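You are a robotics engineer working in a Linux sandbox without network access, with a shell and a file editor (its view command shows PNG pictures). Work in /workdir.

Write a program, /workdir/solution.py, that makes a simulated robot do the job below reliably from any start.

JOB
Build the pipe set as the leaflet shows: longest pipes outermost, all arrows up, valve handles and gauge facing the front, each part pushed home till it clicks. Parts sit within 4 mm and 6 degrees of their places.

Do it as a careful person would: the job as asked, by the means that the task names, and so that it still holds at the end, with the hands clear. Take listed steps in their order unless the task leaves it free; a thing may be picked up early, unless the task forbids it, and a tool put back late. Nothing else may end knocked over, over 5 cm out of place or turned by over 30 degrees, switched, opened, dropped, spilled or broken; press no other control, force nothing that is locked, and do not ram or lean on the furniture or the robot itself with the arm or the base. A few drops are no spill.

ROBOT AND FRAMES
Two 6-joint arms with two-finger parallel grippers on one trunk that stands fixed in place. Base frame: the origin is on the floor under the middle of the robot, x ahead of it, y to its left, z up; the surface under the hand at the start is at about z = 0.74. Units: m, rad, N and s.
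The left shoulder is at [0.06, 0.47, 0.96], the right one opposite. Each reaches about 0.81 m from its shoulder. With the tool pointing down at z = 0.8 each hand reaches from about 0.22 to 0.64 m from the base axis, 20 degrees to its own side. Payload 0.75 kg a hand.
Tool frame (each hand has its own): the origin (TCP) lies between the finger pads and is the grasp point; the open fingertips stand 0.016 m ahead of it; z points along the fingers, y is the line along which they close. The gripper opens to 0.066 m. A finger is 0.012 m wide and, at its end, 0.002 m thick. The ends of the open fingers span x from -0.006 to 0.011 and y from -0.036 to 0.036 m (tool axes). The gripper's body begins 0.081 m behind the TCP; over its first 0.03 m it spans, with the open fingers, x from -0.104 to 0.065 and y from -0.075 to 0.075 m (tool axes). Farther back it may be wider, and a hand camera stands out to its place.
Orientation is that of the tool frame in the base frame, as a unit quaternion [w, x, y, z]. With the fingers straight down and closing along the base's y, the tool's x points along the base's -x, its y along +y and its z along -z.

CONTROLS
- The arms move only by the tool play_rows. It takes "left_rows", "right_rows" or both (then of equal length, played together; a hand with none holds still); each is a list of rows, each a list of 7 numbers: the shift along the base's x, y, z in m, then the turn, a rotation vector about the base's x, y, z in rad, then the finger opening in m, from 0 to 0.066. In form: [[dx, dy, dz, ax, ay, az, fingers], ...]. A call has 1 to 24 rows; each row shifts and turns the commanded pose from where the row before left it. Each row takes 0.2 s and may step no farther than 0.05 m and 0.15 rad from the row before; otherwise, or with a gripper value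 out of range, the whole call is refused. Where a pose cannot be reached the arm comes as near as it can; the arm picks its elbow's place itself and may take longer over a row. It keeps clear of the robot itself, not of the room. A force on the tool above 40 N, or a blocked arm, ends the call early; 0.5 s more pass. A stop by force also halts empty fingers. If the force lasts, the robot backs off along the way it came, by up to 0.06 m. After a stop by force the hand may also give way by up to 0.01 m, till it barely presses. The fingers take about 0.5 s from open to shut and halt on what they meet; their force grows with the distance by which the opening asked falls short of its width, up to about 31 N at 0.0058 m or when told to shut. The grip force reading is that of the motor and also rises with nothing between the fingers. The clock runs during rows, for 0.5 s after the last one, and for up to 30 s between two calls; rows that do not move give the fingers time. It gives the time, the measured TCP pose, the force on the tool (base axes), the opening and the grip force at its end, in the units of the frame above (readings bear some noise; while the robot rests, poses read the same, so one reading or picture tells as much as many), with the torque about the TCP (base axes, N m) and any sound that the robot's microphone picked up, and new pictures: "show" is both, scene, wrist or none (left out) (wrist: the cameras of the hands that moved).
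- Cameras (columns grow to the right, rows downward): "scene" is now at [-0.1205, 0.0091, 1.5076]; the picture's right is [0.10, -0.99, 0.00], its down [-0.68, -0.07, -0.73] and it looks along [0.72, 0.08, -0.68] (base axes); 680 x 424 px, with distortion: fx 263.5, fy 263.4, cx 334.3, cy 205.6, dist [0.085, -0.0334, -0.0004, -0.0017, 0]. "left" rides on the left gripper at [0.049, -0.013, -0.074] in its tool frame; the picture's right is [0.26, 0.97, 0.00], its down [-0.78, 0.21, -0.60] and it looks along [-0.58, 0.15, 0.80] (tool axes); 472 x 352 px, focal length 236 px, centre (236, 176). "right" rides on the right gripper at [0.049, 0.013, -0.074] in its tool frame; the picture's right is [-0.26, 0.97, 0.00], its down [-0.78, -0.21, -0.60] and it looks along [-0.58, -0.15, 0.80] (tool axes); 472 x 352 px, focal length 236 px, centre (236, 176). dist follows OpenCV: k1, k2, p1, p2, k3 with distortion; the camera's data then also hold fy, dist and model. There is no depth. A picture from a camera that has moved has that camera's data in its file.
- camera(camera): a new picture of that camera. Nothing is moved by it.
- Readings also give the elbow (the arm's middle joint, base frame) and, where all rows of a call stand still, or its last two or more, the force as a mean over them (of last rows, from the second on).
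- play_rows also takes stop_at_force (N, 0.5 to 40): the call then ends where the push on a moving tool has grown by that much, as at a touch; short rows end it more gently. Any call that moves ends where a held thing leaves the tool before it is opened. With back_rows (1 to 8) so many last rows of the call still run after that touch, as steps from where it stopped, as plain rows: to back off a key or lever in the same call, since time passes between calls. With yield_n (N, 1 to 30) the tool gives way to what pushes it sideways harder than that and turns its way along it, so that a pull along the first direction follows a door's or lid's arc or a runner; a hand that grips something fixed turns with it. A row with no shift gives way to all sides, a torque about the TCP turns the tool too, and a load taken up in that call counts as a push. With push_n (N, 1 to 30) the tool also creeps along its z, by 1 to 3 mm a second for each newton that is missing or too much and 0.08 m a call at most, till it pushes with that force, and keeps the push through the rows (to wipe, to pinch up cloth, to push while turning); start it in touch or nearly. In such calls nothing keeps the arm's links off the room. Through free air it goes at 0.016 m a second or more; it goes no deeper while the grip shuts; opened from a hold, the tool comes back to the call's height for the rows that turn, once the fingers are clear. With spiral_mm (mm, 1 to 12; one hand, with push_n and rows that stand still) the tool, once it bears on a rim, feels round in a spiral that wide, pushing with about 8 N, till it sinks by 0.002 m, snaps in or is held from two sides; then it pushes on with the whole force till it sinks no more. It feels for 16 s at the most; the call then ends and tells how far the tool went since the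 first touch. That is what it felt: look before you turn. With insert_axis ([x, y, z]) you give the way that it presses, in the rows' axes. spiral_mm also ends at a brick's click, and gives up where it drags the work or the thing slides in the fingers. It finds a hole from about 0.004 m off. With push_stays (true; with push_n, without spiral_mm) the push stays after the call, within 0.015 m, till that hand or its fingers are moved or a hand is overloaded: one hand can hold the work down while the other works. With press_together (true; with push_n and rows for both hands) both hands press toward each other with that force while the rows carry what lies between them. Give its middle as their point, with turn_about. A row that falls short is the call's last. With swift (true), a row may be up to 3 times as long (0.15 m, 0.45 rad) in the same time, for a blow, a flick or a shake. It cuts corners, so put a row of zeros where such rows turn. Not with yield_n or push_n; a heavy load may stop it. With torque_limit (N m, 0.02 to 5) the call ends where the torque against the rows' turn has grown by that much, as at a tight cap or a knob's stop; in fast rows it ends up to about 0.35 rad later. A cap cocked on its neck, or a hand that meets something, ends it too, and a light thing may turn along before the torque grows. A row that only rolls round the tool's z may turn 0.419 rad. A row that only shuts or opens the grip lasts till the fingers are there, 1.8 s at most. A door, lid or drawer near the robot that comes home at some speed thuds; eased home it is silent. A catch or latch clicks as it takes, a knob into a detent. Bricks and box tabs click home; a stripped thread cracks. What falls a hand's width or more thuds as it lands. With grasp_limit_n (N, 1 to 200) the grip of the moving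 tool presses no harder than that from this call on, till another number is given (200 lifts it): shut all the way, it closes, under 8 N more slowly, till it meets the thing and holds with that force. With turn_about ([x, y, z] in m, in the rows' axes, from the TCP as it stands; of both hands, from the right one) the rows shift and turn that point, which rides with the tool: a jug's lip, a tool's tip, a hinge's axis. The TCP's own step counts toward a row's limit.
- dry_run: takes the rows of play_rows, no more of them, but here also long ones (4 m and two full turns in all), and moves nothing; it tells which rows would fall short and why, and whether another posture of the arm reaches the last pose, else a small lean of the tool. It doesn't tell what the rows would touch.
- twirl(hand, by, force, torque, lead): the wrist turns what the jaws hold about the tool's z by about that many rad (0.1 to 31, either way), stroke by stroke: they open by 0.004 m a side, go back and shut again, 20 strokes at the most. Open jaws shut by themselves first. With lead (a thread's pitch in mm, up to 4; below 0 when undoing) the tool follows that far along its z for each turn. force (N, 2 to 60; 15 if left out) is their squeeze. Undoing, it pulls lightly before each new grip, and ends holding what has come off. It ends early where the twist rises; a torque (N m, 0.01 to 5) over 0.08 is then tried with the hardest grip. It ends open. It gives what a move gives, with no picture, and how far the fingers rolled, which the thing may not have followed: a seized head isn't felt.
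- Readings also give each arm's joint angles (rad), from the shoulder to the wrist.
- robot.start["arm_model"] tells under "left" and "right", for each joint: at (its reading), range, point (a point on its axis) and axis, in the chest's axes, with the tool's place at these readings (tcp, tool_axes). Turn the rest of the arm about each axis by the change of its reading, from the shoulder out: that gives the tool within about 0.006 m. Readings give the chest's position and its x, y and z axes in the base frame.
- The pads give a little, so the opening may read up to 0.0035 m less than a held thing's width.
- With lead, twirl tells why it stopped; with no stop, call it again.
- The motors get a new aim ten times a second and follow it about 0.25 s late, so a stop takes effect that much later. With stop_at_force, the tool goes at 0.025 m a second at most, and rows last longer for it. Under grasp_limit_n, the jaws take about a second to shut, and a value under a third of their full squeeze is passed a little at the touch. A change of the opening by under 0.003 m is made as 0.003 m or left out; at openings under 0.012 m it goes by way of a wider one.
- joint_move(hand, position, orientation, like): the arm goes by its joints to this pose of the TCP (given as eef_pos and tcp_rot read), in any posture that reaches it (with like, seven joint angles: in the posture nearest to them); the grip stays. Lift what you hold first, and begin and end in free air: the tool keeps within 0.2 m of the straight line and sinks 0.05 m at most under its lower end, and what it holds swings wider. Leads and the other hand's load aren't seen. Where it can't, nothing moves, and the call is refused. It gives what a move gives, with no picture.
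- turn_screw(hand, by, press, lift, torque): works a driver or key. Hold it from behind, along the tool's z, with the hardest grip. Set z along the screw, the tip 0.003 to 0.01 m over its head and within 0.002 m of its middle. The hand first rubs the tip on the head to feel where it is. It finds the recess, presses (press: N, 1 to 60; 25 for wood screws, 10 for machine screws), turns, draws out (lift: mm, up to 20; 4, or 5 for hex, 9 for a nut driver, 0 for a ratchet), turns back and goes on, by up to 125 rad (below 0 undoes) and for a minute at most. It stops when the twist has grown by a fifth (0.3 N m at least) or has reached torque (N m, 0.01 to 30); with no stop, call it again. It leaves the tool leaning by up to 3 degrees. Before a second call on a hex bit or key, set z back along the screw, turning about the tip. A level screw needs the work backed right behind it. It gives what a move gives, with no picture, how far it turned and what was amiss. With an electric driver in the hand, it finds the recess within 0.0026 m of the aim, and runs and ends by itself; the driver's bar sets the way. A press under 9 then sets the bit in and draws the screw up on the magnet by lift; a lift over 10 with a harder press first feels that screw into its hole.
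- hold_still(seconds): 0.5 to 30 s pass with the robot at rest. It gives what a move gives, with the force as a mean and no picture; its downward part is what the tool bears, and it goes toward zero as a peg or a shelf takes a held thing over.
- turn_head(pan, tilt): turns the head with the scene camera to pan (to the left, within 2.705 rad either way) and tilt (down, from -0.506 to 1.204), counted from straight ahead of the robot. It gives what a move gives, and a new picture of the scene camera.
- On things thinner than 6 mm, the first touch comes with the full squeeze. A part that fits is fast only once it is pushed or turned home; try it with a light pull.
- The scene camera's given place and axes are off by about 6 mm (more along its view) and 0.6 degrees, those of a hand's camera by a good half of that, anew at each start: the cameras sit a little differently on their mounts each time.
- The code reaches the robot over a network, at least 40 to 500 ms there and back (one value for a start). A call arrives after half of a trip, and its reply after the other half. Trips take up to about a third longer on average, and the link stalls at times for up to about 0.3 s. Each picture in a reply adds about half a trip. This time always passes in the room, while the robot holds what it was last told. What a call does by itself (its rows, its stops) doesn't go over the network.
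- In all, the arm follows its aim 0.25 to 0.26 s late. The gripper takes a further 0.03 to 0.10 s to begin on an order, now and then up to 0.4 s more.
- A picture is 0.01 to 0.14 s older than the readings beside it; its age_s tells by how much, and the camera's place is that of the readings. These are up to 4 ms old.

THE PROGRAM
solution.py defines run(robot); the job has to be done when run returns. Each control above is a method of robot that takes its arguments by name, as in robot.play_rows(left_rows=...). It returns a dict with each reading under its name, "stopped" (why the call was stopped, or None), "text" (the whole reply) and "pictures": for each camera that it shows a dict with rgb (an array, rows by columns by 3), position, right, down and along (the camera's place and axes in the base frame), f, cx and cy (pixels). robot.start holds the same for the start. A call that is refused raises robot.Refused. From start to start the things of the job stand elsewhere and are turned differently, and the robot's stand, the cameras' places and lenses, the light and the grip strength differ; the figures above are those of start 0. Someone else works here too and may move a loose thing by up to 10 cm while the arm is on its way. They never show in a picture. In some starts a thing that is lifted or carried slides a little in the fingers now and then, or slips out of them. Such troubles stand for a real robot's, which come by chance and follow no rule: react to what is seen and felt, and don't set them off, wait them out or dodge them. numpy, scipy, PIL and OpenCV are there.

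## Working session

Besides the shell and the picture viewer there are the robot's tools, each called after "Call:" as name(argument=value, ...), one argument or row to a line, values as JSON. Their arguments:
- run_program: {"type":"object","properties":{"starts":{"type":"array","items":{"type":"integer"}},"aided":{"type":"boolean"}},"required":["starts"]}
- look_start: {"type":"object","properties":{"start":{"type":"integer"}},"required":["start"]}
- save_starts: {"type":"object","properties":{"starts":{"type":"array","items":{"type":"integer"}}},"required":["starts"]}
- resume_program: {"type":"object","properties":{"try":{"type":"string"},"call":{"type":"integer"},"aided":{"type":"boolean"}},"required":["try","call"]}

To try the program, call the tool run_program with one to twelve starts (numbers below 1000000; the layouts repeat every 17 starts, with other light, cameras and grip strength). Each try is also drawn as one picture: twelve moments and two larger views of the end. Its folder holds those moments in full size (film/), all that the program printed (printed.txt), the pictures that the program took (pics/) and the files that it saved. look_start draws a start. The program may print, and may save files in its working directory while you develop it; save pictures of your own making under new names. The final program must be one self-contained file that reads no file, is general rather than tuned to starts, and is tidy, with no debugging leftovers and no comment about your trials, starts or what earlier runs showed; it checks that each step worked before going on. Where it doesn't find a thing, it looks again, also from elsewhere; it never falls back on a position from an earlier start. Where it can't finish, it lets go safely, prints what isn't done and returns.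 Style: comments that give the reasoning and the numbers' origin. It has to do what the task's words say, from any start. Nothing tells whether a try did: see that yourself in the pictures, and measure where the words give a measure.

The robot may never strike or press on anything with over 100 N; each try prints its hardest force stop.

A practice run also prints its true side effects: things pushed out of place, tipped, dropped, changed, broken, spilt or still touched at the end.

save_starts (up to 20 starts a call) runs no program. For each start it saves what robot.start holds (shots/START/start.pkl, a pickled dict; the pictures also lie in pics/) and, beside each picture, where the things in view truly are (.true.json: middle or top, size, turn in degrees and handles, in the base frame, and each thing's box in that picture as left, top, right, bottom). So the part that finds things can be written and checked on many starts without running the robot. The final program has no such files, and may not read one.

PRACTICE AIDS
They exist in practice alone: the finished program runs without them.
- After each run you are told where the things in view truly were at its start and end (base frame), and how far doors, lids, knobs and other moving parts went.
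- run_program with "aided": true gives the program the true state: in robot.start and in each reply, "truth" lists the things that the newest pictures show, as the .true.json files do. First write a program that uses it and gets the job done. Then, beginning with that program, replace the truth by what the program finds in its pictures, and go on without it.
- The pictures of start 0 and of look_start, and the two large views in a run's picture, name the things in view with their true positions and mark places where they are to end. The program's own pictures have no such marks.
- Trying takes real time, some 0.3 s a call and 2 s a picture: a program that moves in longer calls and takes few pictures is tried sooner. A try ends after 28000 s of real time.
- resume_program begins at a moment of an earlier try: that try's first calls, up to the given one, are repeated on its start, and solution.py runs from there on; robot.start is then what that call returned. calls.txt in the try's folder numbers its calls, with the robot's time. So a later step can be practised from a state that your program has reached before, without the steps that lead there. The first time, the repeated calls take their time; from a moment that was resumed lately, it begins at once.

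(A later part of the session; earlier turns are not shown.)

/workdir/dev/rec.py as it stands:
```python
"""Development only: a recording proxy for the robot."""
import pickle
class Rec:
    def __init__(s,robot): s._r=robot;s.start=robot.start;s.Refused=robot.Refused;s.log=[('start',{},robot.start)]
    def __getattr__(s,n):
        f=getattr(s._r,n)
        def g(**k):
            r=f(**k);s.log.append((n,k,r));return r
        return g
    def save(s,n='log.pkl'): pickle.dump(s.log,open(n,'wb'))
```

```bash
cd /workdir; ls; ls dev dev/s; cat solution.py; cat dev/s/p1_maths.py
```

```text
dev
pics
runs
shots
solution.py
start0
v
dev:
__pycache__
boxpose.py
build.py
cal_0.npy
cal_7.npy
cal_8.npy
calib.py
calk_0.npy
calk_7.npy
calk_8.npy
chk.py
ctl.py
design.py
g1.py
g2.py
kinfit.py
lay.py
lib.py
o2.py
o3.py
o4.py
ortho.py
rec.py
s
sfm.py
sfm0.pkl
sfm2.out
sfm2.py
sheet.py
sol.py
st2.py
st3.py
stiff.py
vis.py

dev/s:
p1_maths.py
p2_shapes.py
p3_arms.py
p4_views.py
import sys; sys.path.insert(0,'/workdir/dev')
from sol import *
from rec import Rec
import pickle
SURVEY = [(.45,.21,1.03,0,20),(.40,.12,1.02,-50,-10),(.33,.09,.99,-20,-15),(.38,.05,1.03,30,-15),(.30,.12,.95,-15,15),(.34,.26,1.02,-10,-15),
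 (.29,.30,.95,20,15),(.29,.48,.95,-35,15),(.30,.51,1.03,-100,-15),(.41,.47,1.03,-100,-15),(.40,.44,1.02,-60,-15),(.41,.31,1.02,20,-15)]
def run(robot):
    robot=Rec(robot);rig=Rig(robot);V=[]
    try:
        for k in range(12):
            Q={}
            for arm,s,j in zip(rig.arms,(1,-1),(k,(k+6)%12)):
                x,y,z,a,p=SURVEY[j];Q[arm]=joints_for(arm.side,pose([x,s*y,z],tool_axes(s*a*DEG,p*DEG)))
            if k==0:
                for arm in rig.arms[::-1]: rig.jump(arm,Q[arm])
            else: rig.follow({a:paced(a.side,np.linspace(a.q,q,20)) for a,q in Q.items()})
            V+=[rig.picture(a) for a in rig.arms]
            if k==11: print([np.round(twist_between(a.T,tool_pose(a.side,q))*1000) for a,q in Q.items()])
    finally: robot.save()
import itertools
from dataclasses import dataclass, field

import cv2
import numpy as np
from scipy.spatial import ConvexHull, cKDTree
from scipy.spatial.transform import Rotation

# ----------------------------------------------------------------------------------------------
# Poses. A pose is a 4 x 4 matrix; the helpers also take stacks of them. Units: m, rad, N.
# ----------------------------------------------------------------------------------------------

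MM, DEG = 1e-3, np.pi / 180
X, Y, Z = np.eye(3)
RNG = np.random.default_rng(0)


def norm(v):
    return np.linalg.norm(v, axis=-1)


def unit(v):
    return v / (norm(v)[..., None] + 1e-12)


def rot(v):
    """Rotation vector to matrix."""
    v = np.asarray(v, float)
    return Rotation.from_rotvec(v.reshape(-1, 3)).as_matrix().reshape(v.shape + (3,))


def rotvec(R):
    return Rotation.from_matrix(R.reshape(-1, 3, 3)).as_rotvec().reshape(R.shape[:-1])


def spin(axis, angle):
    """Rotation about the coordinate axis number 0, 1 or 2."""
    R = np.zeros(np.shape(angle) + (3, 3))
    j, k = (axis + 1) % 3, (axis + 2) % 3
    R[..., axis, axis] = 1
    R[..., j, j] = R[..., k, k] = np.cos(angle)
    R[..., k, j] = np.sin(angle)
    R[..., j, k] = -R[..., k, j]
    return R


def along(axis):
    """A rotation that takes z to the given direction."""
    z = unit(np.asarray(axis, float))
    x = unit(np.cross(Y if abs(z[1]) < 0.9 else Z, z))
    return np.column_stack([x, np.cross(z, x), z])


def pose(p=(0, 0, 0), R=np.eye(3)):
    T = np.zeros(np.broadcast_shapes(np.shape(p)[:-1], np.shape(R)[:-2]) + (4, 4))
    T[..., :3, :3], T[..., :3, 3], T[..., 3, 3] = R, p, 1
    return T


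def inv(T):
    R = np.swapaxes(T[..., :3, :3], -1, -2)
    return pose(-(R @ T[..., :3, 3:])[..., 0], R)


def apply(T, points):
    """Points of a frame in its parent frame; a stack of poses gives a stack of point sets."""
    points = np.asarray(points)
    shift = T[..., None, :3, 3] if points.ndim > 1 else T[..., :3, 3]
    return points @ np.swapaxes(T[..., :3, :3], -1, -2) + shift


def moved(T, twist, pivot):
    """T shifted by twist[:3] and turned by twist[3:] about the pivot, all in the parent frame."""
    R = rot(twist[..., 3:])
    return pose(pivot + twist[..., :3] - (R @ pivot[..., None])[..., 0], R) @ T


def angle_between(a, b):
    return np.arccos(np.clip((unit(a) * unit(b)).sum(-1), -1, 1))


def thinned(points, gap):
    """Indices that keep one point in each cube of that size."""
    return np.unique(np.floor(points / gap).astype(int) @ [1, 1 << 20, 1 << 40], return_index=True)[1]


# ----------------------------------------------------------------------------------------------
# Kinematics. The lengths and ranges are those of robot.start["arm_model"]. Joints: waist,
# shoulder, elbow, forearm roll, wrist pitch, hand roll.
# ----------------------------------------------------------------------------------------------

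SHOULDER = {"left": np.array([0.06, 0.47, 0.96]), "right": np.array([0.06, -0.47, 0.96])}
UPPER_ARM, FOREARM, HAND = np.array([0.06, 0, 0.3]), 0.3, 0.1997
FLANGE_TO_TOOL = spin(1, np.pi / 2)
# Rows are Cartesian, and the arm tracks them badly with a straight wrist or elbow. So the wrist
# pitch stays on its positive side and the elbow a little bent.
Q_LOW = np.array([-1.7, -1.5, 0.42, -2.9, 0.30, -2.9])
Q_HIGH = np.array([1.7, 1.15, 2.95, 2.9, 2.10, 2.9])


def chain(side, q):
    """A point on each joint's axis, the axes, and the tool pose."""
    q = np.moveaxis(np.asarray(q), -1, 0)
    R, frames = np.eye(3), []
    for axis, angle in zip((2, 1, 1, 0, 1, 0), (q[0], q[1], q[2] - np.pi / 2, q[3], q[4], q[5])):
        R = R @ spin(axis, angle)
        frames.append((R, R[..., axis]))
    elbow = SHOULDER[side] + frames[1][0] @ UPPER_ARM
    wrist = elbow + FOREARM * frames[3][1]
    shoulder = np.broadcast_to(SHOULDER[side], elbow.shape)
    return (np.stack([shoulder, shoulder, elbow, wrist, wrist, wrist], -2),
            np.stack([axis for _, axis in frames], -2),
            pose(wrist + HAND * R[..., 0], R @ FLANGE_TO_TOOL))


def tool_pose(side, q):
    return chain(side, q)[2]


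def jacobian(side, q, point=None):
    """How a point of the tool (the TCP if none is given) shifts and turns with each joint."""
    origins, axes, T = chain(side, q)
    lever = (T[:3, 3] if point is None else point) - origins
    return np.hstack([np.cross(axes, lever), axes]).T


def joints_for(side, T):
    """Inverse kinematics, elbow up. Beyond reach the elbow comes out straight, so out of range."""
    R = T[..., :3, :3] @ FLANGE_TO_TOOL.T
    w = T[..., :3, 3] - HAND * R[..., 0] - SHOULDER[side]
    a, b, d = norm(UPPER_ARM), FOREARM, norm(w)
    waist = np.arctan2(w[..., 1], w[..., 0])
    lean = np.arccos(w[..., 2] / d) - np.arccos(np.clip((a * a + d * d - b * b) / (2 * a * d), -1, 1))
    shoulder = lean - np.arctan2(UPPER_ARM[0], UPPER_ARM[2])
    elbow = lean + np.arccos(np.clip((d * d - a * a - b * b) / (2 * a * b), -1, 1)) - shoulder
    M = np.swapaxes(spin(2, waist) @ spin(1, shoulder + elbow - np.pi / 2), -1, -2) @ R
    return np.stack([waist, shoulder, elbow, np.arctan2(M[..., 1, 0], -M[..., 2, 0]),
                     np.arccos(np.clip(M[..., 0, 0], -1, 1)), np.arctan2(M[..., 0, 1], M[..., 0, 2])], -1)


def leeway(q):
    """How far the nearest joint is from the end of its range; below 0 the pose is out of reach."""
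    return np.minimum(q - Q_LOW, Q_HIGH - q).min(-1)


def tool_axes(azimuth, pitch):
    """Fingers leaning from straight down by pitch towards the azimuth, closing level, camera below."""
    return spin(2, azimuth) @ spin(1, np.pi - np.asarray(pitch))
```

```bash
cd /workdir; cat dev/s/p2_shapes.py
```

```text
# ----------------------------------------------------------------------------------------------
# Shapes. Everything is made of turned and of convex solids, given in mm as measured in close-up
# pictures. They serve to recognise things, to fit their edges and to keep clear of them.
# ----------------------------------------------------------------------------------------------

TABLE, WOOD, WHITE, COPPER, RED, BLUE, YELLOW, GREY, BORE, ROBOT, OTHER = range(11)


class Lathe:
    """A turned solid. Rows: from z, to z, radius there, radius here, material."""

    def __init__(self, rows, at=(0, 0, 0), axis=Z):
        self.T = pose(np.array(at) * MM, along(axis))
        rows = np.array(rows, float)
        self.z0, self.z1, self.r0, self.r1 = rows[:, :4].T * MM
        self.material = rows[:, 4].astype(int)
        self.slope = (self.r1 - self.r0) / (self.z1 - self.z0)
        low, high = self.z0.min(), self.z1.max()
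        self.centre = apply(self.T, Z * (low + high) / 2)
        self.radius = np.hypot((high - low) / 2, max(self.r0.max(), self.r1.max()))
        self.circles = sorted(set(zip(np.r_[self.z0, self.z1], np.r_[self.r0, self.r1])))

    def cast(self, eye, rays):
        """Distance and material of the first hit of each ray."""
        o, d = (eye - self.T[:3, 3]) @ self.T[:3, :3], rays @ self.T[:3, :3]
        dz, r = d[:, 2:] + 1e-12, self.r0 + self.slope * (o[2] - self.z0)
        dd, od, oo = (d[:, :2] ** 2).sum(1)[:, None], (d[:, :2] @ o[:2])[:, None], o[:2] @ o[:2]
        a, b = dd - (self.slope * dz) ** 2, od - r * self.slope * dz
        disc = b * b - a * (oo - r * r)
        t = (-b - np.sqrt(np.maximum(disc, 0))) / (a + 1e-15)
        z = o[2] + t * dz
        t = np.where((disc > 0) & (z >= self.z0) & (z <= self.z1) & (t > 0), t, np.inf)
        cap = (np.where(dz > 0, self.z0, self.z1) - o[2]) / dz
        on_cap = (oo + 2 * cap * od + cap * cap * dd < np.where(dz > 0, self.r0, self.r1) ** 2) & (cap > 0)
        t = np.where(on_cap, cap, t)
        return t.min(1), self.material[t.argmin(1)]

    def edges(self, eye, gap):
        """Points and tangents of all rims, and of the flanks as they are seen from the eye."""
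        o, points, tangents = (eye - self.T[:3, 3]) @ self.T[:3, :3], [], []
        for z, r in self.circles:
            out = ring(r, gap)
            points.append(r * out + z * Z)
            tangents.append(out[:, [1, 0, 2]] * [-1, 1, 0])
        for z0, z1, r0, slope in zip(self.z0, self.z1, self.r0, self.slope):
            cosine, h = (r0 + slope * (o[2] - z0)) / (norm(o[:2]) + 1e-9), spread(z1 - z0, gap)
            for sign in (-1, 1) if abs(cosine) < 1 else ():
                out = spin(2, np.arctan2(o[1], o[0]) + sign * np.arccos(cosine))[:, 0]
                points.append(r0 * out + z0 * Z + np.outer(h, slope * out + Z))
                tangents.append(np.outer(np.ones(len(h)), unit(slope * out + Z)))
        return apply(self.T, np.vstack(points)), np.vstack(tangents) @ self.T[:3, :3].T

    def skin(self, gap):
        """Points and normals all over each row, hidden ones included, and their materials."""
        found = []
        for z0, z1, r0, r1, slope, material in zip(self.z0, self.z1, self.r0, self.r1, self.slope, self.material):
            hoops = [(z0 + h, r0 + slope * h, 1, -slope) for h in spread(z1 - z0, gap, 1)]
            hoops += [(z, r, 0, up) for z, rim, up in ((z0, r0, -1), (z1, r1, 1)) for r in rim - spread(rim, gap)]
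            for z, r, outward, up in hoops:
                out = ring(r, gap)
                found.append(np.c_[r * out + z * Z, unit(outward * out + up * Z), np.full(len(out), material)])
        found = np.vstack(found)
        return apply(self.T, found[:, :3]), found[:, 3:6] @ self.T[:3, :3].T, found[:, 6].astype(int)

    def contains(self, points):
        p = apply(inv(self.T), points)
        r, z = norm(p[:, :2])[:, None], p[:, 2:]
        return ((z > self.z0) & (z < self.z1) & (r < self.r0 + self.slope * (z - self.z0))).any(1)


class Hull:
    """The convex solid spanned by its corners."""

    def __init__(self, corners, material):
        self.corners, self.material = np.array(corners, float) * MM, material
        hull = ConvexHull(self.corners)
        self.planes, face = np.unique(hull.equations.round(7), axis=0, return_inverse=True)
        self.triangles, self.normals = self.corners[hull.simplices], hull.equations[:, :3]
        face = face.ravel()
        self.lines = [np.delete(self.triangles[i], k, 0) for i, beside in enumerate(hull.neighbors)
                      for k, j in enumerate(beside) if face[i] < face[j]]
        self.centre = self.corners.mean(0)
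        self.radius = norm(self.corners - self.centre).max()

    def cast(self, eye, rays):
        rate = rays @ self.planes[:, :3].T + 1e-12
        t = -(self.planes[:, :3] @ eye + self.planes[:, 3]) / rate
        enter, leave = np.where(rate < 0, t, -np.inf).max(1), np.where(rate > 0, t, np.inf).min(1)
        return np.where((enter < leave) & (enter > 0), enter, np.inf), np.full(len(rays), self.material)

    def edges(self, eye, gap):
        found = [(a + np.outer(h, unit(b - a)), np.outer(np.ones(len(h)), unit(b - a)))
                 for a, b in self.lines for h in [spread(norm(b - a), gap)]]
        return tuple(np.vstack(x) for x in zip(*found))

    def skin(self, gap):
        points, normals = [], []
        for (a, b, c), normal in zip(self.triangles, self.normals):
            u, v = np.meshgrid(*(spread(norm(e), gap / 2, 1) / norm(e) for e in (b - a, c - a)))
            p = (a + u[..., None] * (b - a) + v[..., None] * (c - a))[u + v <= 1]
            points.append(p[thinned(p, gap)])
            normals.append(np.tile(normal, (len(points[-1]), 1)))
        return np.vstack(points), np.vstack(normals), np.full(sum(map(len, points)), self.material)

    def contains(self, points):
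        return (points @ self.planes[:, :3].T + self.planes[:, 3] < 0).all(1)


def spread(length, gap, at_least=0):
    """Evenly spread places along a length, about a gap apart."""
    n = max(round(length / gap), at_least)
    return (np.arange(n) + 0.5) * length / max(n, 1)


def ring(radius, gap):
    """Outward directions round a circle, about a gap apart."""
    return spin(2, spread(2 * np.pi, gap / radius, 3))[..., 0]


def box(x, y, z, material):
    return Hull(list(itertools.product(x, y, z)), material)


def cast(eye, rays, things):
    """Distance, material and index of the first thing that each ray hits. Things: (solids, pose)."""
    depth, material, which = np.full(len(rays), 9.0), np.full(len(rays), OTHER), np.full(len(rays), -1)
    for k, (solids, T) in enumerate(things):
        o, d = (eye - T[:3, 3]) @ T[:3, :3], rays @ T[:3, :3]
        centres, radii = np.array([s.centre for s in solids]) - o, np.array([s.radius for s in solids])
        near = (centres @ d.T) ** 2 > ((centres ** 2).sum(1) - radii ** 2)[:, None]
        for solid, i in zip(solids, map(np.flatnonzero, near)):
            if len(i):
                t, m = solid.cast(o, d[i])
                first = t < depth[i]
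                depth[i[first]], material[i[first]], which[i[first]] = t[first], m[first], k
    return depth, material, which


class Shape:
    """Solids, with points on their common surface."""

    def __init__(self, solids):
        self.solids = solids
        points, normals, materials = (np.concatenate(x) for x in zip(*(s.skin(2.5 * MM) for s in solids)))
        bare = ~np.any([s.contains(points + normals * 0.02 * MM) for s in solids], 0)
        self.points, self.normals, self.materials = points[bare], normals[bare], materials[bare]
        self.centre = (self.points.min(0) + self.points.max(0)) / 2
        self.radius = norm(self.points - self.centre).max()


PIPE_RADIUS = 7.5
DEPTH = 27     # how far a pipe is in a socket when it has clicked
BEND = 38      # from a socket's mouth to the middle of its tee or elbow
PITCH = 90     # from one socket of the board to the next
RUN_Y, RUN_Z = 5, 37  # the axis of the pipe runs on the board


def socket(mouth, inward, length=27.5, nut=WHITE):
    """A push-fit end: dark bore, collet, ribbed nut, and the fitting's body as far as length."""
    rows = [(-0.05, 0, 7.7, 7.7, BORE), (0, 2, 11, 11, WHITE), (2, 2.8, 9.7, 9.7, WHITE),
            (2.8, 11, 10.8, 14.4, nut), (11, 24.5, 14.8, 14.8, nut), (24.5, 27.5, 13.7, 13.7, WHITE)]
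    return Lathe(rows + [(27.5, length, 11.3, 11.3, WHITE)] * (length > 27.5), mouth, inward)


def knee(at):
    """The ball at the corner of an elbow."""
    z = np.array([-11.2, -8, -3, 3, 8, 11.2])
    r = np.sqrt(11.3 ** 2 - z ** 2)
    return Lathe(np.c_[z[:-1], z[1:], r[:-1], r[1:], np.full(5, WHITE)], at)


def rod(start, end, radius, material):
    axis = np.subtract(end, start)
    return Lathe([(0, norm(axis), radius, radius, material)], start, axis)


def board_solids():
    """x runs from HOT to COLD, and the labels are at the front, which is -y."""
    solids = [box((-205, 205), (-50, 50), (0, 18), WOOD)]
    for side, colour in ((-1, RED), (1, BLUE)):
        def run(x, z=RUN_Z):
            return side * x, RUN_Y, z
        solids += [box((side * 25, side * 155), (-45, -23), (18, 18.2), colour), knee(run(45)),
                   socket(run(45 + BEND), -side * X, BEND), socket(run(135 - BEND), side * X, BEND),
                   socket(run(135 + BEND), -side * X, BEND), rod(run(83), run(97), PIPE_RADIUS, COPPER),
                   rod(run(173), run(205), PIPE_RADIUS, COPPER)]
        solids += [socket(run(x, RUN_Z + BEND), -Z, BEND) for x in (45, 135)]
        solids += [Hull([(side * x + dx, RUN_Y + s * y, z) for dx in (-5, 5) for s in (-1, 1)
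                         for y, z in ((9.5, 18), (9.5, 41), (4, 46.5))], WHITE) for x in (90, 186)]
    return solids


def pipe_solids(length, body, tape, tape_from):
    r, cuts = PIPE_RADIUS, (0, tape_from, tape_from + 20, length)
    bore = 6.6 if body == COPPER else 5.5
    return [Lathe([(a, b, r, r, m) for a, b, m in zip(cuts, cuts[1:], (body, tape, body))]
                  + [(-0.05, length + 0.05, bore, bore, BORE)])]


def cover_solids(colour):
    return [Lathe([(0, 9, 14.5, 14.5, colour), (9, 13, 14.5, 11.5, colour), (-0.05, 13.05, 8, 8, BORE)])]


def valve_solids(colour):
    head, shaft = [(-10, 42), (10, 42), (0, 58)], list(itertools.product((-4.5, 4.5), (18, 42)))
    return [socket((0, 0, 0), Z, 38), socket((0, 0, 76), -Z, 38), rod((0, 0, 38), (0, -17, 38), 8, WHITE),
            *(Hull([(x, y, z) for x, z in outline for y in (-24, -17)], colour) for outline in (head, shaft))]


def check_valve_solids():
    return [socket((0, 0, 0), Z, 30), socket((0, 0, 82), -Z, 30), rod((0, 0, 30), (0, 0, 52), 11.4, YELLOW)]


def gauge_solids():
    return [socket((0, 0, 0), Z, 33), Lathe([(33, 43, 9.5, 9.5, YELLOW), (43, 54, 6, 6, YELLOW)]),
            rod((0, -12.5, 77.5), (0, 12.5, 77.5), 24.5, WHITE)]


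def plug_solids():
    return [Lathe([(0, 30, PIPE_RADIUS, PIPE_RADIUS, GREY), (30, 48, 10, 10, GREY)])]


def bridge_solids():
    solids = [rod((-7, 0, BEND), (7, 0, BEND), PIPE_RADIUS, COPPER)]
    for side, colour in ((-1, RED), (1, BLUE)):
        solids += [socket((side * 45, 0, 0), Z, BEND, colour), socket((side * 7, 0, BEND), side * X, BEND),
                   knee((side * 45, 0, BEND))]
    return solids


def pipe_stand_solids():
    return [box((-98, 98), (-55.5, 55.5), (0, 26), WOOD)]


def peg_board_solids():
    pegs = ((-72, -42), (-3.5, -42), (64, -42), (-73, 42), (16, 42), (75, 42))
    return [box((-100, 100), (-67.5, 67.5), (0, 12), WOOD), *(rod((*p, 12), (*p, 32), 6, WOOD) for p in pegs)]


# A finger, by slices along the tool's z: z, x from, x to, and how far its inner and outer faces
# lie beyond half the opening. From the task's figures and the other hand's view of it.
FINGER = np.array([(16, -1, 8, 0, 2), (0, -7, 12, 0.5, 9), (-17.5, -14, 16, 2, 17), (-37.5, -24, 24, 4.5, 25),
                   (-52, -29, 28, 6, 28), (-72, -23, 21, 6, 28)])
# The rest of the hand as boxes: cross bar, motor, the big and the small camera, wrist.
HAND_BOXES = [((-37, 21), (-76, 76), (-96, -72)), ((-42, 14), (-24, 24), (-135, -96)),
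              ((-122, -42), (-26, 26), (-138, -96)), ((21, 63), (-25, 25), (-92, -70)),
              ((-26, 26), (-26, 26), (-205, -135))]
FINGERS = [[Hull([(x, side * y, z) for z, *s in FINGER for x in s[:2] for y in s[2:]], ROBOT)] for side in (-1, 1)]
HAND_SOLIDS = [box(*b, ROBOT) for b in HAND_BOXES]


def finger_balls():
    """Balls (centre, radius) that fill the finger on the +y side."""
    balls = []
    for z in (14.5, 11, 7, 2, -4, -11, -19, -29, -41, -54, -66):
        x0, x1, y0, y1 = (np.interp(-z, -FINGER[:, 0], FINGER[:, k]) for k in range(1, 5))
        r = (y1 - y0) / 2
        balls += [(x, y0 + r, z, r) for x in np.linspace(x0 + 0.8 * r, x1 - 0.8 * r, 3)]
    return np.array(balls) * MM


def box_balls(sides):
    """Balls that fill a box, a little proud of its faces so as to cover most of its corners."""
    r = min(b - a for a, b in sides) / 2
    grid = [np.linspace(a + r, b - r, int(np.ceil((b - a - 2 * r) / (1.5 * r))) + 1) for a, b in sides]
    return np.array([(*c, 1.2 * r) for c in itertools.product(*grid)]) * MM


FINGER_BALLS, BODY_BALLS = finger_balls(), np.vstack([box_balls(b) for b in HAND_BOXES])


def hand_balls(opening):
    finger = FINGER_BALLS + [0, opening / 2, 0, 0]
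    return np.vstack([finger, finger * [1, -1, 1, 1], BODY_BALLS])
```

```bash
cd /workdir; cat dev/s/p3_arms.py dev/s/p4_views.py dev/rec.py dev/build.py
```

```text
# ----------------------------------------------------------------------------------------------
# The arms. Paths are planned in true joint angles and sent as rows that make up for the joints'
# offsets, sag and friction.
# ----------------------------------------------------------------------------------------------

WIDE = 0.066
# Measured with small steps of each joint: friction lets a joint stop within BAND of its aim, the
# arm's weight shifts that by SAG, and a torque on it gives by 1 / STIFFNESS (N m / rad). BAND is
# taken on the low side, so that corrections close in rather than swing.
BAND = np.array([4.0, 10.5, 6.0, 1.5, 1.0, 3.0]) * 1e-3
SAG = np.array([0, -17, -9, 0, -3, 0]) * 1e-3
STIFFNESS = np.array([90, 205, 215, 40, 95, 20])
# The most that is planned for one row: two thirds of the limits, which leaves room for the above.
ROW_SHIFT, ROW_TURN = 0.034, 0.11


class Trouble(Exception):
    """A step did not go as planned; the caller looks again and tries anew."""


def from_quaternion(q):
    return Rotation.from_quat(np.roll(q, -1)).as_matrix()


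def twist_between(A, B):
    """Shift and turn, in base axes, that take pose A to pose B."""
    return np.concatenate([B[..., :3, 3] - A[..., :3, 3],
                           rotvec(B[..., :3, :3] @ np.swapaxes(A[..., :3, :3], -1, -2))], -1)


class Arm:
    def __init__(self, side, reply):
        self.side = side
        self.signs = np.array([-1, 1, 1, -1, 1, -1]) if side == "left" else np.ones(6)  # it reads mirrored
        self.errors = np.zeros(12)  # of the six joint readings, then of the camera's mount
        self.opening, self.held = WIDE, None
        self.read(reply)
        self.assume(self.reading + SAG)

    def read(self, reply):
        q = np.delete(reply[self.side + "_joint angles"], 2) * self.signs
        T = pose(reply[self.side + "_eef_pos"], from_quaternion(reply[self.side + "_tcp_rot"]))
        # The angles are rounded to 1 mrad but the position to 0.1 mm, so that sharpens them.
        weight = 1 / np.repeat([1e-4, 1e-3, 5e-4], [3, 3, 6])
        A = np.vstack([jacobian(self.side, q), np.eye(6)]) * weight[:, None]
        b = np.r_[twist_between(tool_pose(self.side, q), T), np.zeros(6)] * weight
        self.reading = q + np.linalg.lstsq(A, b, rcond=None)[0]
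        self.force = np.array(reply.get(self.side + "_mean force", reply[self.side + "_ft_force"]))
        self.torque = np.array(reply[self.side + "_torque"])
        self.width = reply[self.side + "_gripper_width"]

    @property
    def q(self):
        return self.reading + self.errors[:6]

    @property
    def T(self):
        return tool_pose(self.side, self.q)

    def assume(self, aim):
        """Take this as the motors' aim, from which the next rows count."""
        self.aim, self.sag, self.slack = aim, SAG.copy(), np.zeros(6)

    def give(self, force, torque=(0, 0, 0), point=None):
        """How far the joints' aim must lie ahead for the tool to press that hard."""
        return jacobian(self.side, self.q, point).T @ np.r_[force, torque] / STIFFNESS

    def rows_to(self, aim):
        n = 1
        while True:
            T = tool_pose(self.side, np.linspace(self.aim, aim, n + 1))
            steps = twist_between(T[:-1], T[1:])
            if norm(steps[:, :3]).max() < 0.049 and norm(steps[:, 3:]).max() < 0.148:
                self.aim = aim
                return [[*map(float, step), self.opening] for step in steps]
            n += 1

    def rows_along(self, path, loads=0):
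        """Rows through the path's joint angles, each joint aimed ahead in the way that it is going."""
        rows, turned_at = [], self.q
        for q, load in zip(path, np.broadcast_to(loads, np.shape(path))):
            going = abs(q - turned_at) > 0.7e-3
            self.slack = np.where(going, np.sign(q - turned_at), self.slack)
            turned_at = np.where(going, q, turned_at)
            rows += self.rows_to(q - self.errors[:6] + self.sag + BAND * self.slack + load)
        return rows

    def learn(self, wanted):
        """Put most of what a move in free air missed by down to sag."""
        self.sag = np.clip(self.sag + 0.6 * (wanted - self.q), SAG - 0.015, SAG + 0.015)

    def rest(self, n):
        return [[0, 0, 0, 0, 0, 0, self.opening]] * n

    def line(self, *poses):
        """Joint angles along straight lines from here through the poses."""
        T = [self.T]
        for B in poses:
            A, step = T[-1], twist_between(T[-1], B)
            share = np.linspace(0, 1, int(norm(step[:3]) / 0.005) + 3)[1:, None]
            T += list(moved(A, share * step, A[:3, 3]))
        Q = joints_for(self.side, np.array(T))
        if leeway(Q[1:]).min() < min(leeway(self.q), 0) - 0.12 or abs(np.diff(Q, axis=0)).max() > 0.6:
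            raise Trouble("the %s arm cannot reach along that line" % self.side)
        return Q


def paced(side, Q, row_shift=ROW_SHIFT):
    """One point of a finely divided joint path for each row, easing in and out."""
    T = tool_pose(side, Q)
    steps = twist_between(T[:-1], T[1:])
    rows = np.max([norm(steps[:, :3]) / row_shift, norm(steps[:, 3:]) / ROW_TURN,
                   abs(np.diff(Q, axis=0)).max(1) / 0.16], 0) + 1e-6
    done = np.r_[0, np.cumsum(rows)]
    n = int(np.ceil(done[-1])) + 2
    speed = np.minimum(np.minimum(np.arange(n), np.arange(n)[::-1]) + 1, 3)
    at = np.cumsum(speed) / speed.sum() * done[-1]
    return np.column_stack([np.interp(at, done, column) for column in Q.T])


class Rig:
    """The robot, with the state of both arms."""

    def __init__(self, robot):
        self.robot = robot
        self.arms = [Arm(side, robot.start) for side in SHOULDER]
        self.sounds = []

    def other(self, arm):
        return self.arms[arm is self.arms[0]]

    def note(self, reply):
        for arm in self.arms:
            arm.read(reply)
        if reply.get("heard"):
            self.sounds.append(reply["heard"])
        return reply

    def play(self, rows, stop_is_trouble=True, **options):
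        """Play rows ({arm: rows}) in as few calls as may be."""
        n = max(map(len, rows.values()))
        for part in np.array_split(np.arange(n), -(-n // 24)):
            sent = {arm.side + "_rows": (r + arm.rest(n - len(r)))[part[0]:part[-1] + 1] for arm, r in rows.items()}
            reply = self.note(self.robot.play_rows(**sent, **options))
            if reply["stopped"] or "short" in reply["text"] or "push_n" in options:
                # The robot has put its aim somewhere else; the motors' torques tell where.
                for arm in rows:
                    arm.assume(arm.reading + SAG - arm.give(arm.force, arm.torque))
                if stop_is_trouble:
                    raise Trouble(reply["stopped"] or "a row fell short")
        return reply

    def follow(self, paths):
        """Move through free air along paced paths ({arm: path})."""
        self.play({arm: arm.rows_along(path) + arm.rest(1) for arm, path in paths.items()})
        for arm, path in paths.items():
            arm.learn(path[-1])

    def straight(self, arm, *poses, speed=0.02):
        self.follow({arm: paced(arm.side, arm.line(*poses), speed)})

    def set_opening(self, arm, opening):
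        arm.opening = float(np.clip(opening, 0, WIDE))
        self.play({arm: arm.rest(2)})

    def jump(self, arm, q):
        """A joint move. Unlike rows it names a pose outright, so the aim is known exactly after it."""
        aim = q - arm.errors[:6] + SAG
        T = tool_pose(arm.side, aim)
        self.note(self.robot.joint_move(
            hand=arm.side, position=T[:3, 3].tolist(), like=np.insert(aim * arm.signs, 2, 0).tolist(),
            orientation=np.roll(Rotation.from_matrix(T[:3, :3]).as_quat(), 1).tolist()))
        arm.assume(aim)

    def picture(self, arm):
        return View(self.robot.camera(camera=arm.side)["pictures"][arm.side], arm, self.other(arm))
# ----------------------------------------------------------------------------------------------
# Pictures of the hand cameras.
# ----------------------------------------------------------------------------------------------

def robot_things(side, q, width):
    """An arm as (solids, pose) pairs, for casting rays."""
    joints, _, T = chain(side, q)
    links = [(LINK, pose(joints[k], along(joints[k + 1] - joints[k]))) for k in (1, 2)]
    return [(FINGERS[0], T @ pose(-Y * width / 2)), (FINGERS[1], T @ pose(Y * width / 2)), (HAND_SOLIDS, T), *links]


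LINK = [rod((0, 0, -20), (0, 0, 320), 30, ROBOT)]


class View:
    """A picture, with how both arms stood when it was taken."""

    def __init__(self, picture, arm, other):
        self.rgb, self.f = picture["rgb"], picture["f"]
        self.middle = np.array([picture["cx"], picture["cy"]]) - 0.5  # pixel centres at whole numbers
        self.arm, self.other = arm, other
        self.readings, self.widths = (arm.reading, other.reading), (arm.width, other.width)
        axes = np.column_stack([picture[k] for k in ("right", "down", "along")])
        self.mount = inv(tool_pose(arm.side, arm.reading)) @ pose(picture["position"], rot(rotvec(axes)))
        self.place()

    def place(self):
        """Work out the camera's pose from the arm's errors as they are known now."""
        errors = self.arm.errors
        self.tool = tool_pose(self.arm.side, self.readings[0] + errors[:6])
        self.T = self.tool @ moved(self.mount, errors[6:], self.mount[:3, 3])
"""Development only: a recording proxy for the robot."""
import pickle
class Rec:
    def __init__(s,robot): s._r=robot;s.start=robot.start;s.Refused=robot.Refused;s.log=[('start',{},robot.start)]
    def __getattr__(s,n):
        f=getattr(s._r,n)
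        def g(**k):
            r=f(**k);s.log.append((n,k,r));return r
        return g
    def save(s,n='log.pkl'): pickle.dump(s.log,open(n,'wb'))
import glob,sys
parts=sorted(glob.glob('/workdir/dev/s/p*.py'))
src='\n\n'.join(open(p).read().rstrip('\n')+'\n' for p in parts)
open('/workdir/dev/sol.py','w').write(src)
if len(sys.argv)>1 and sys.argv[1]=='final': open('/workdir/solution.py','w').write(src)
print(len(src.split('\n')),'lines')
```

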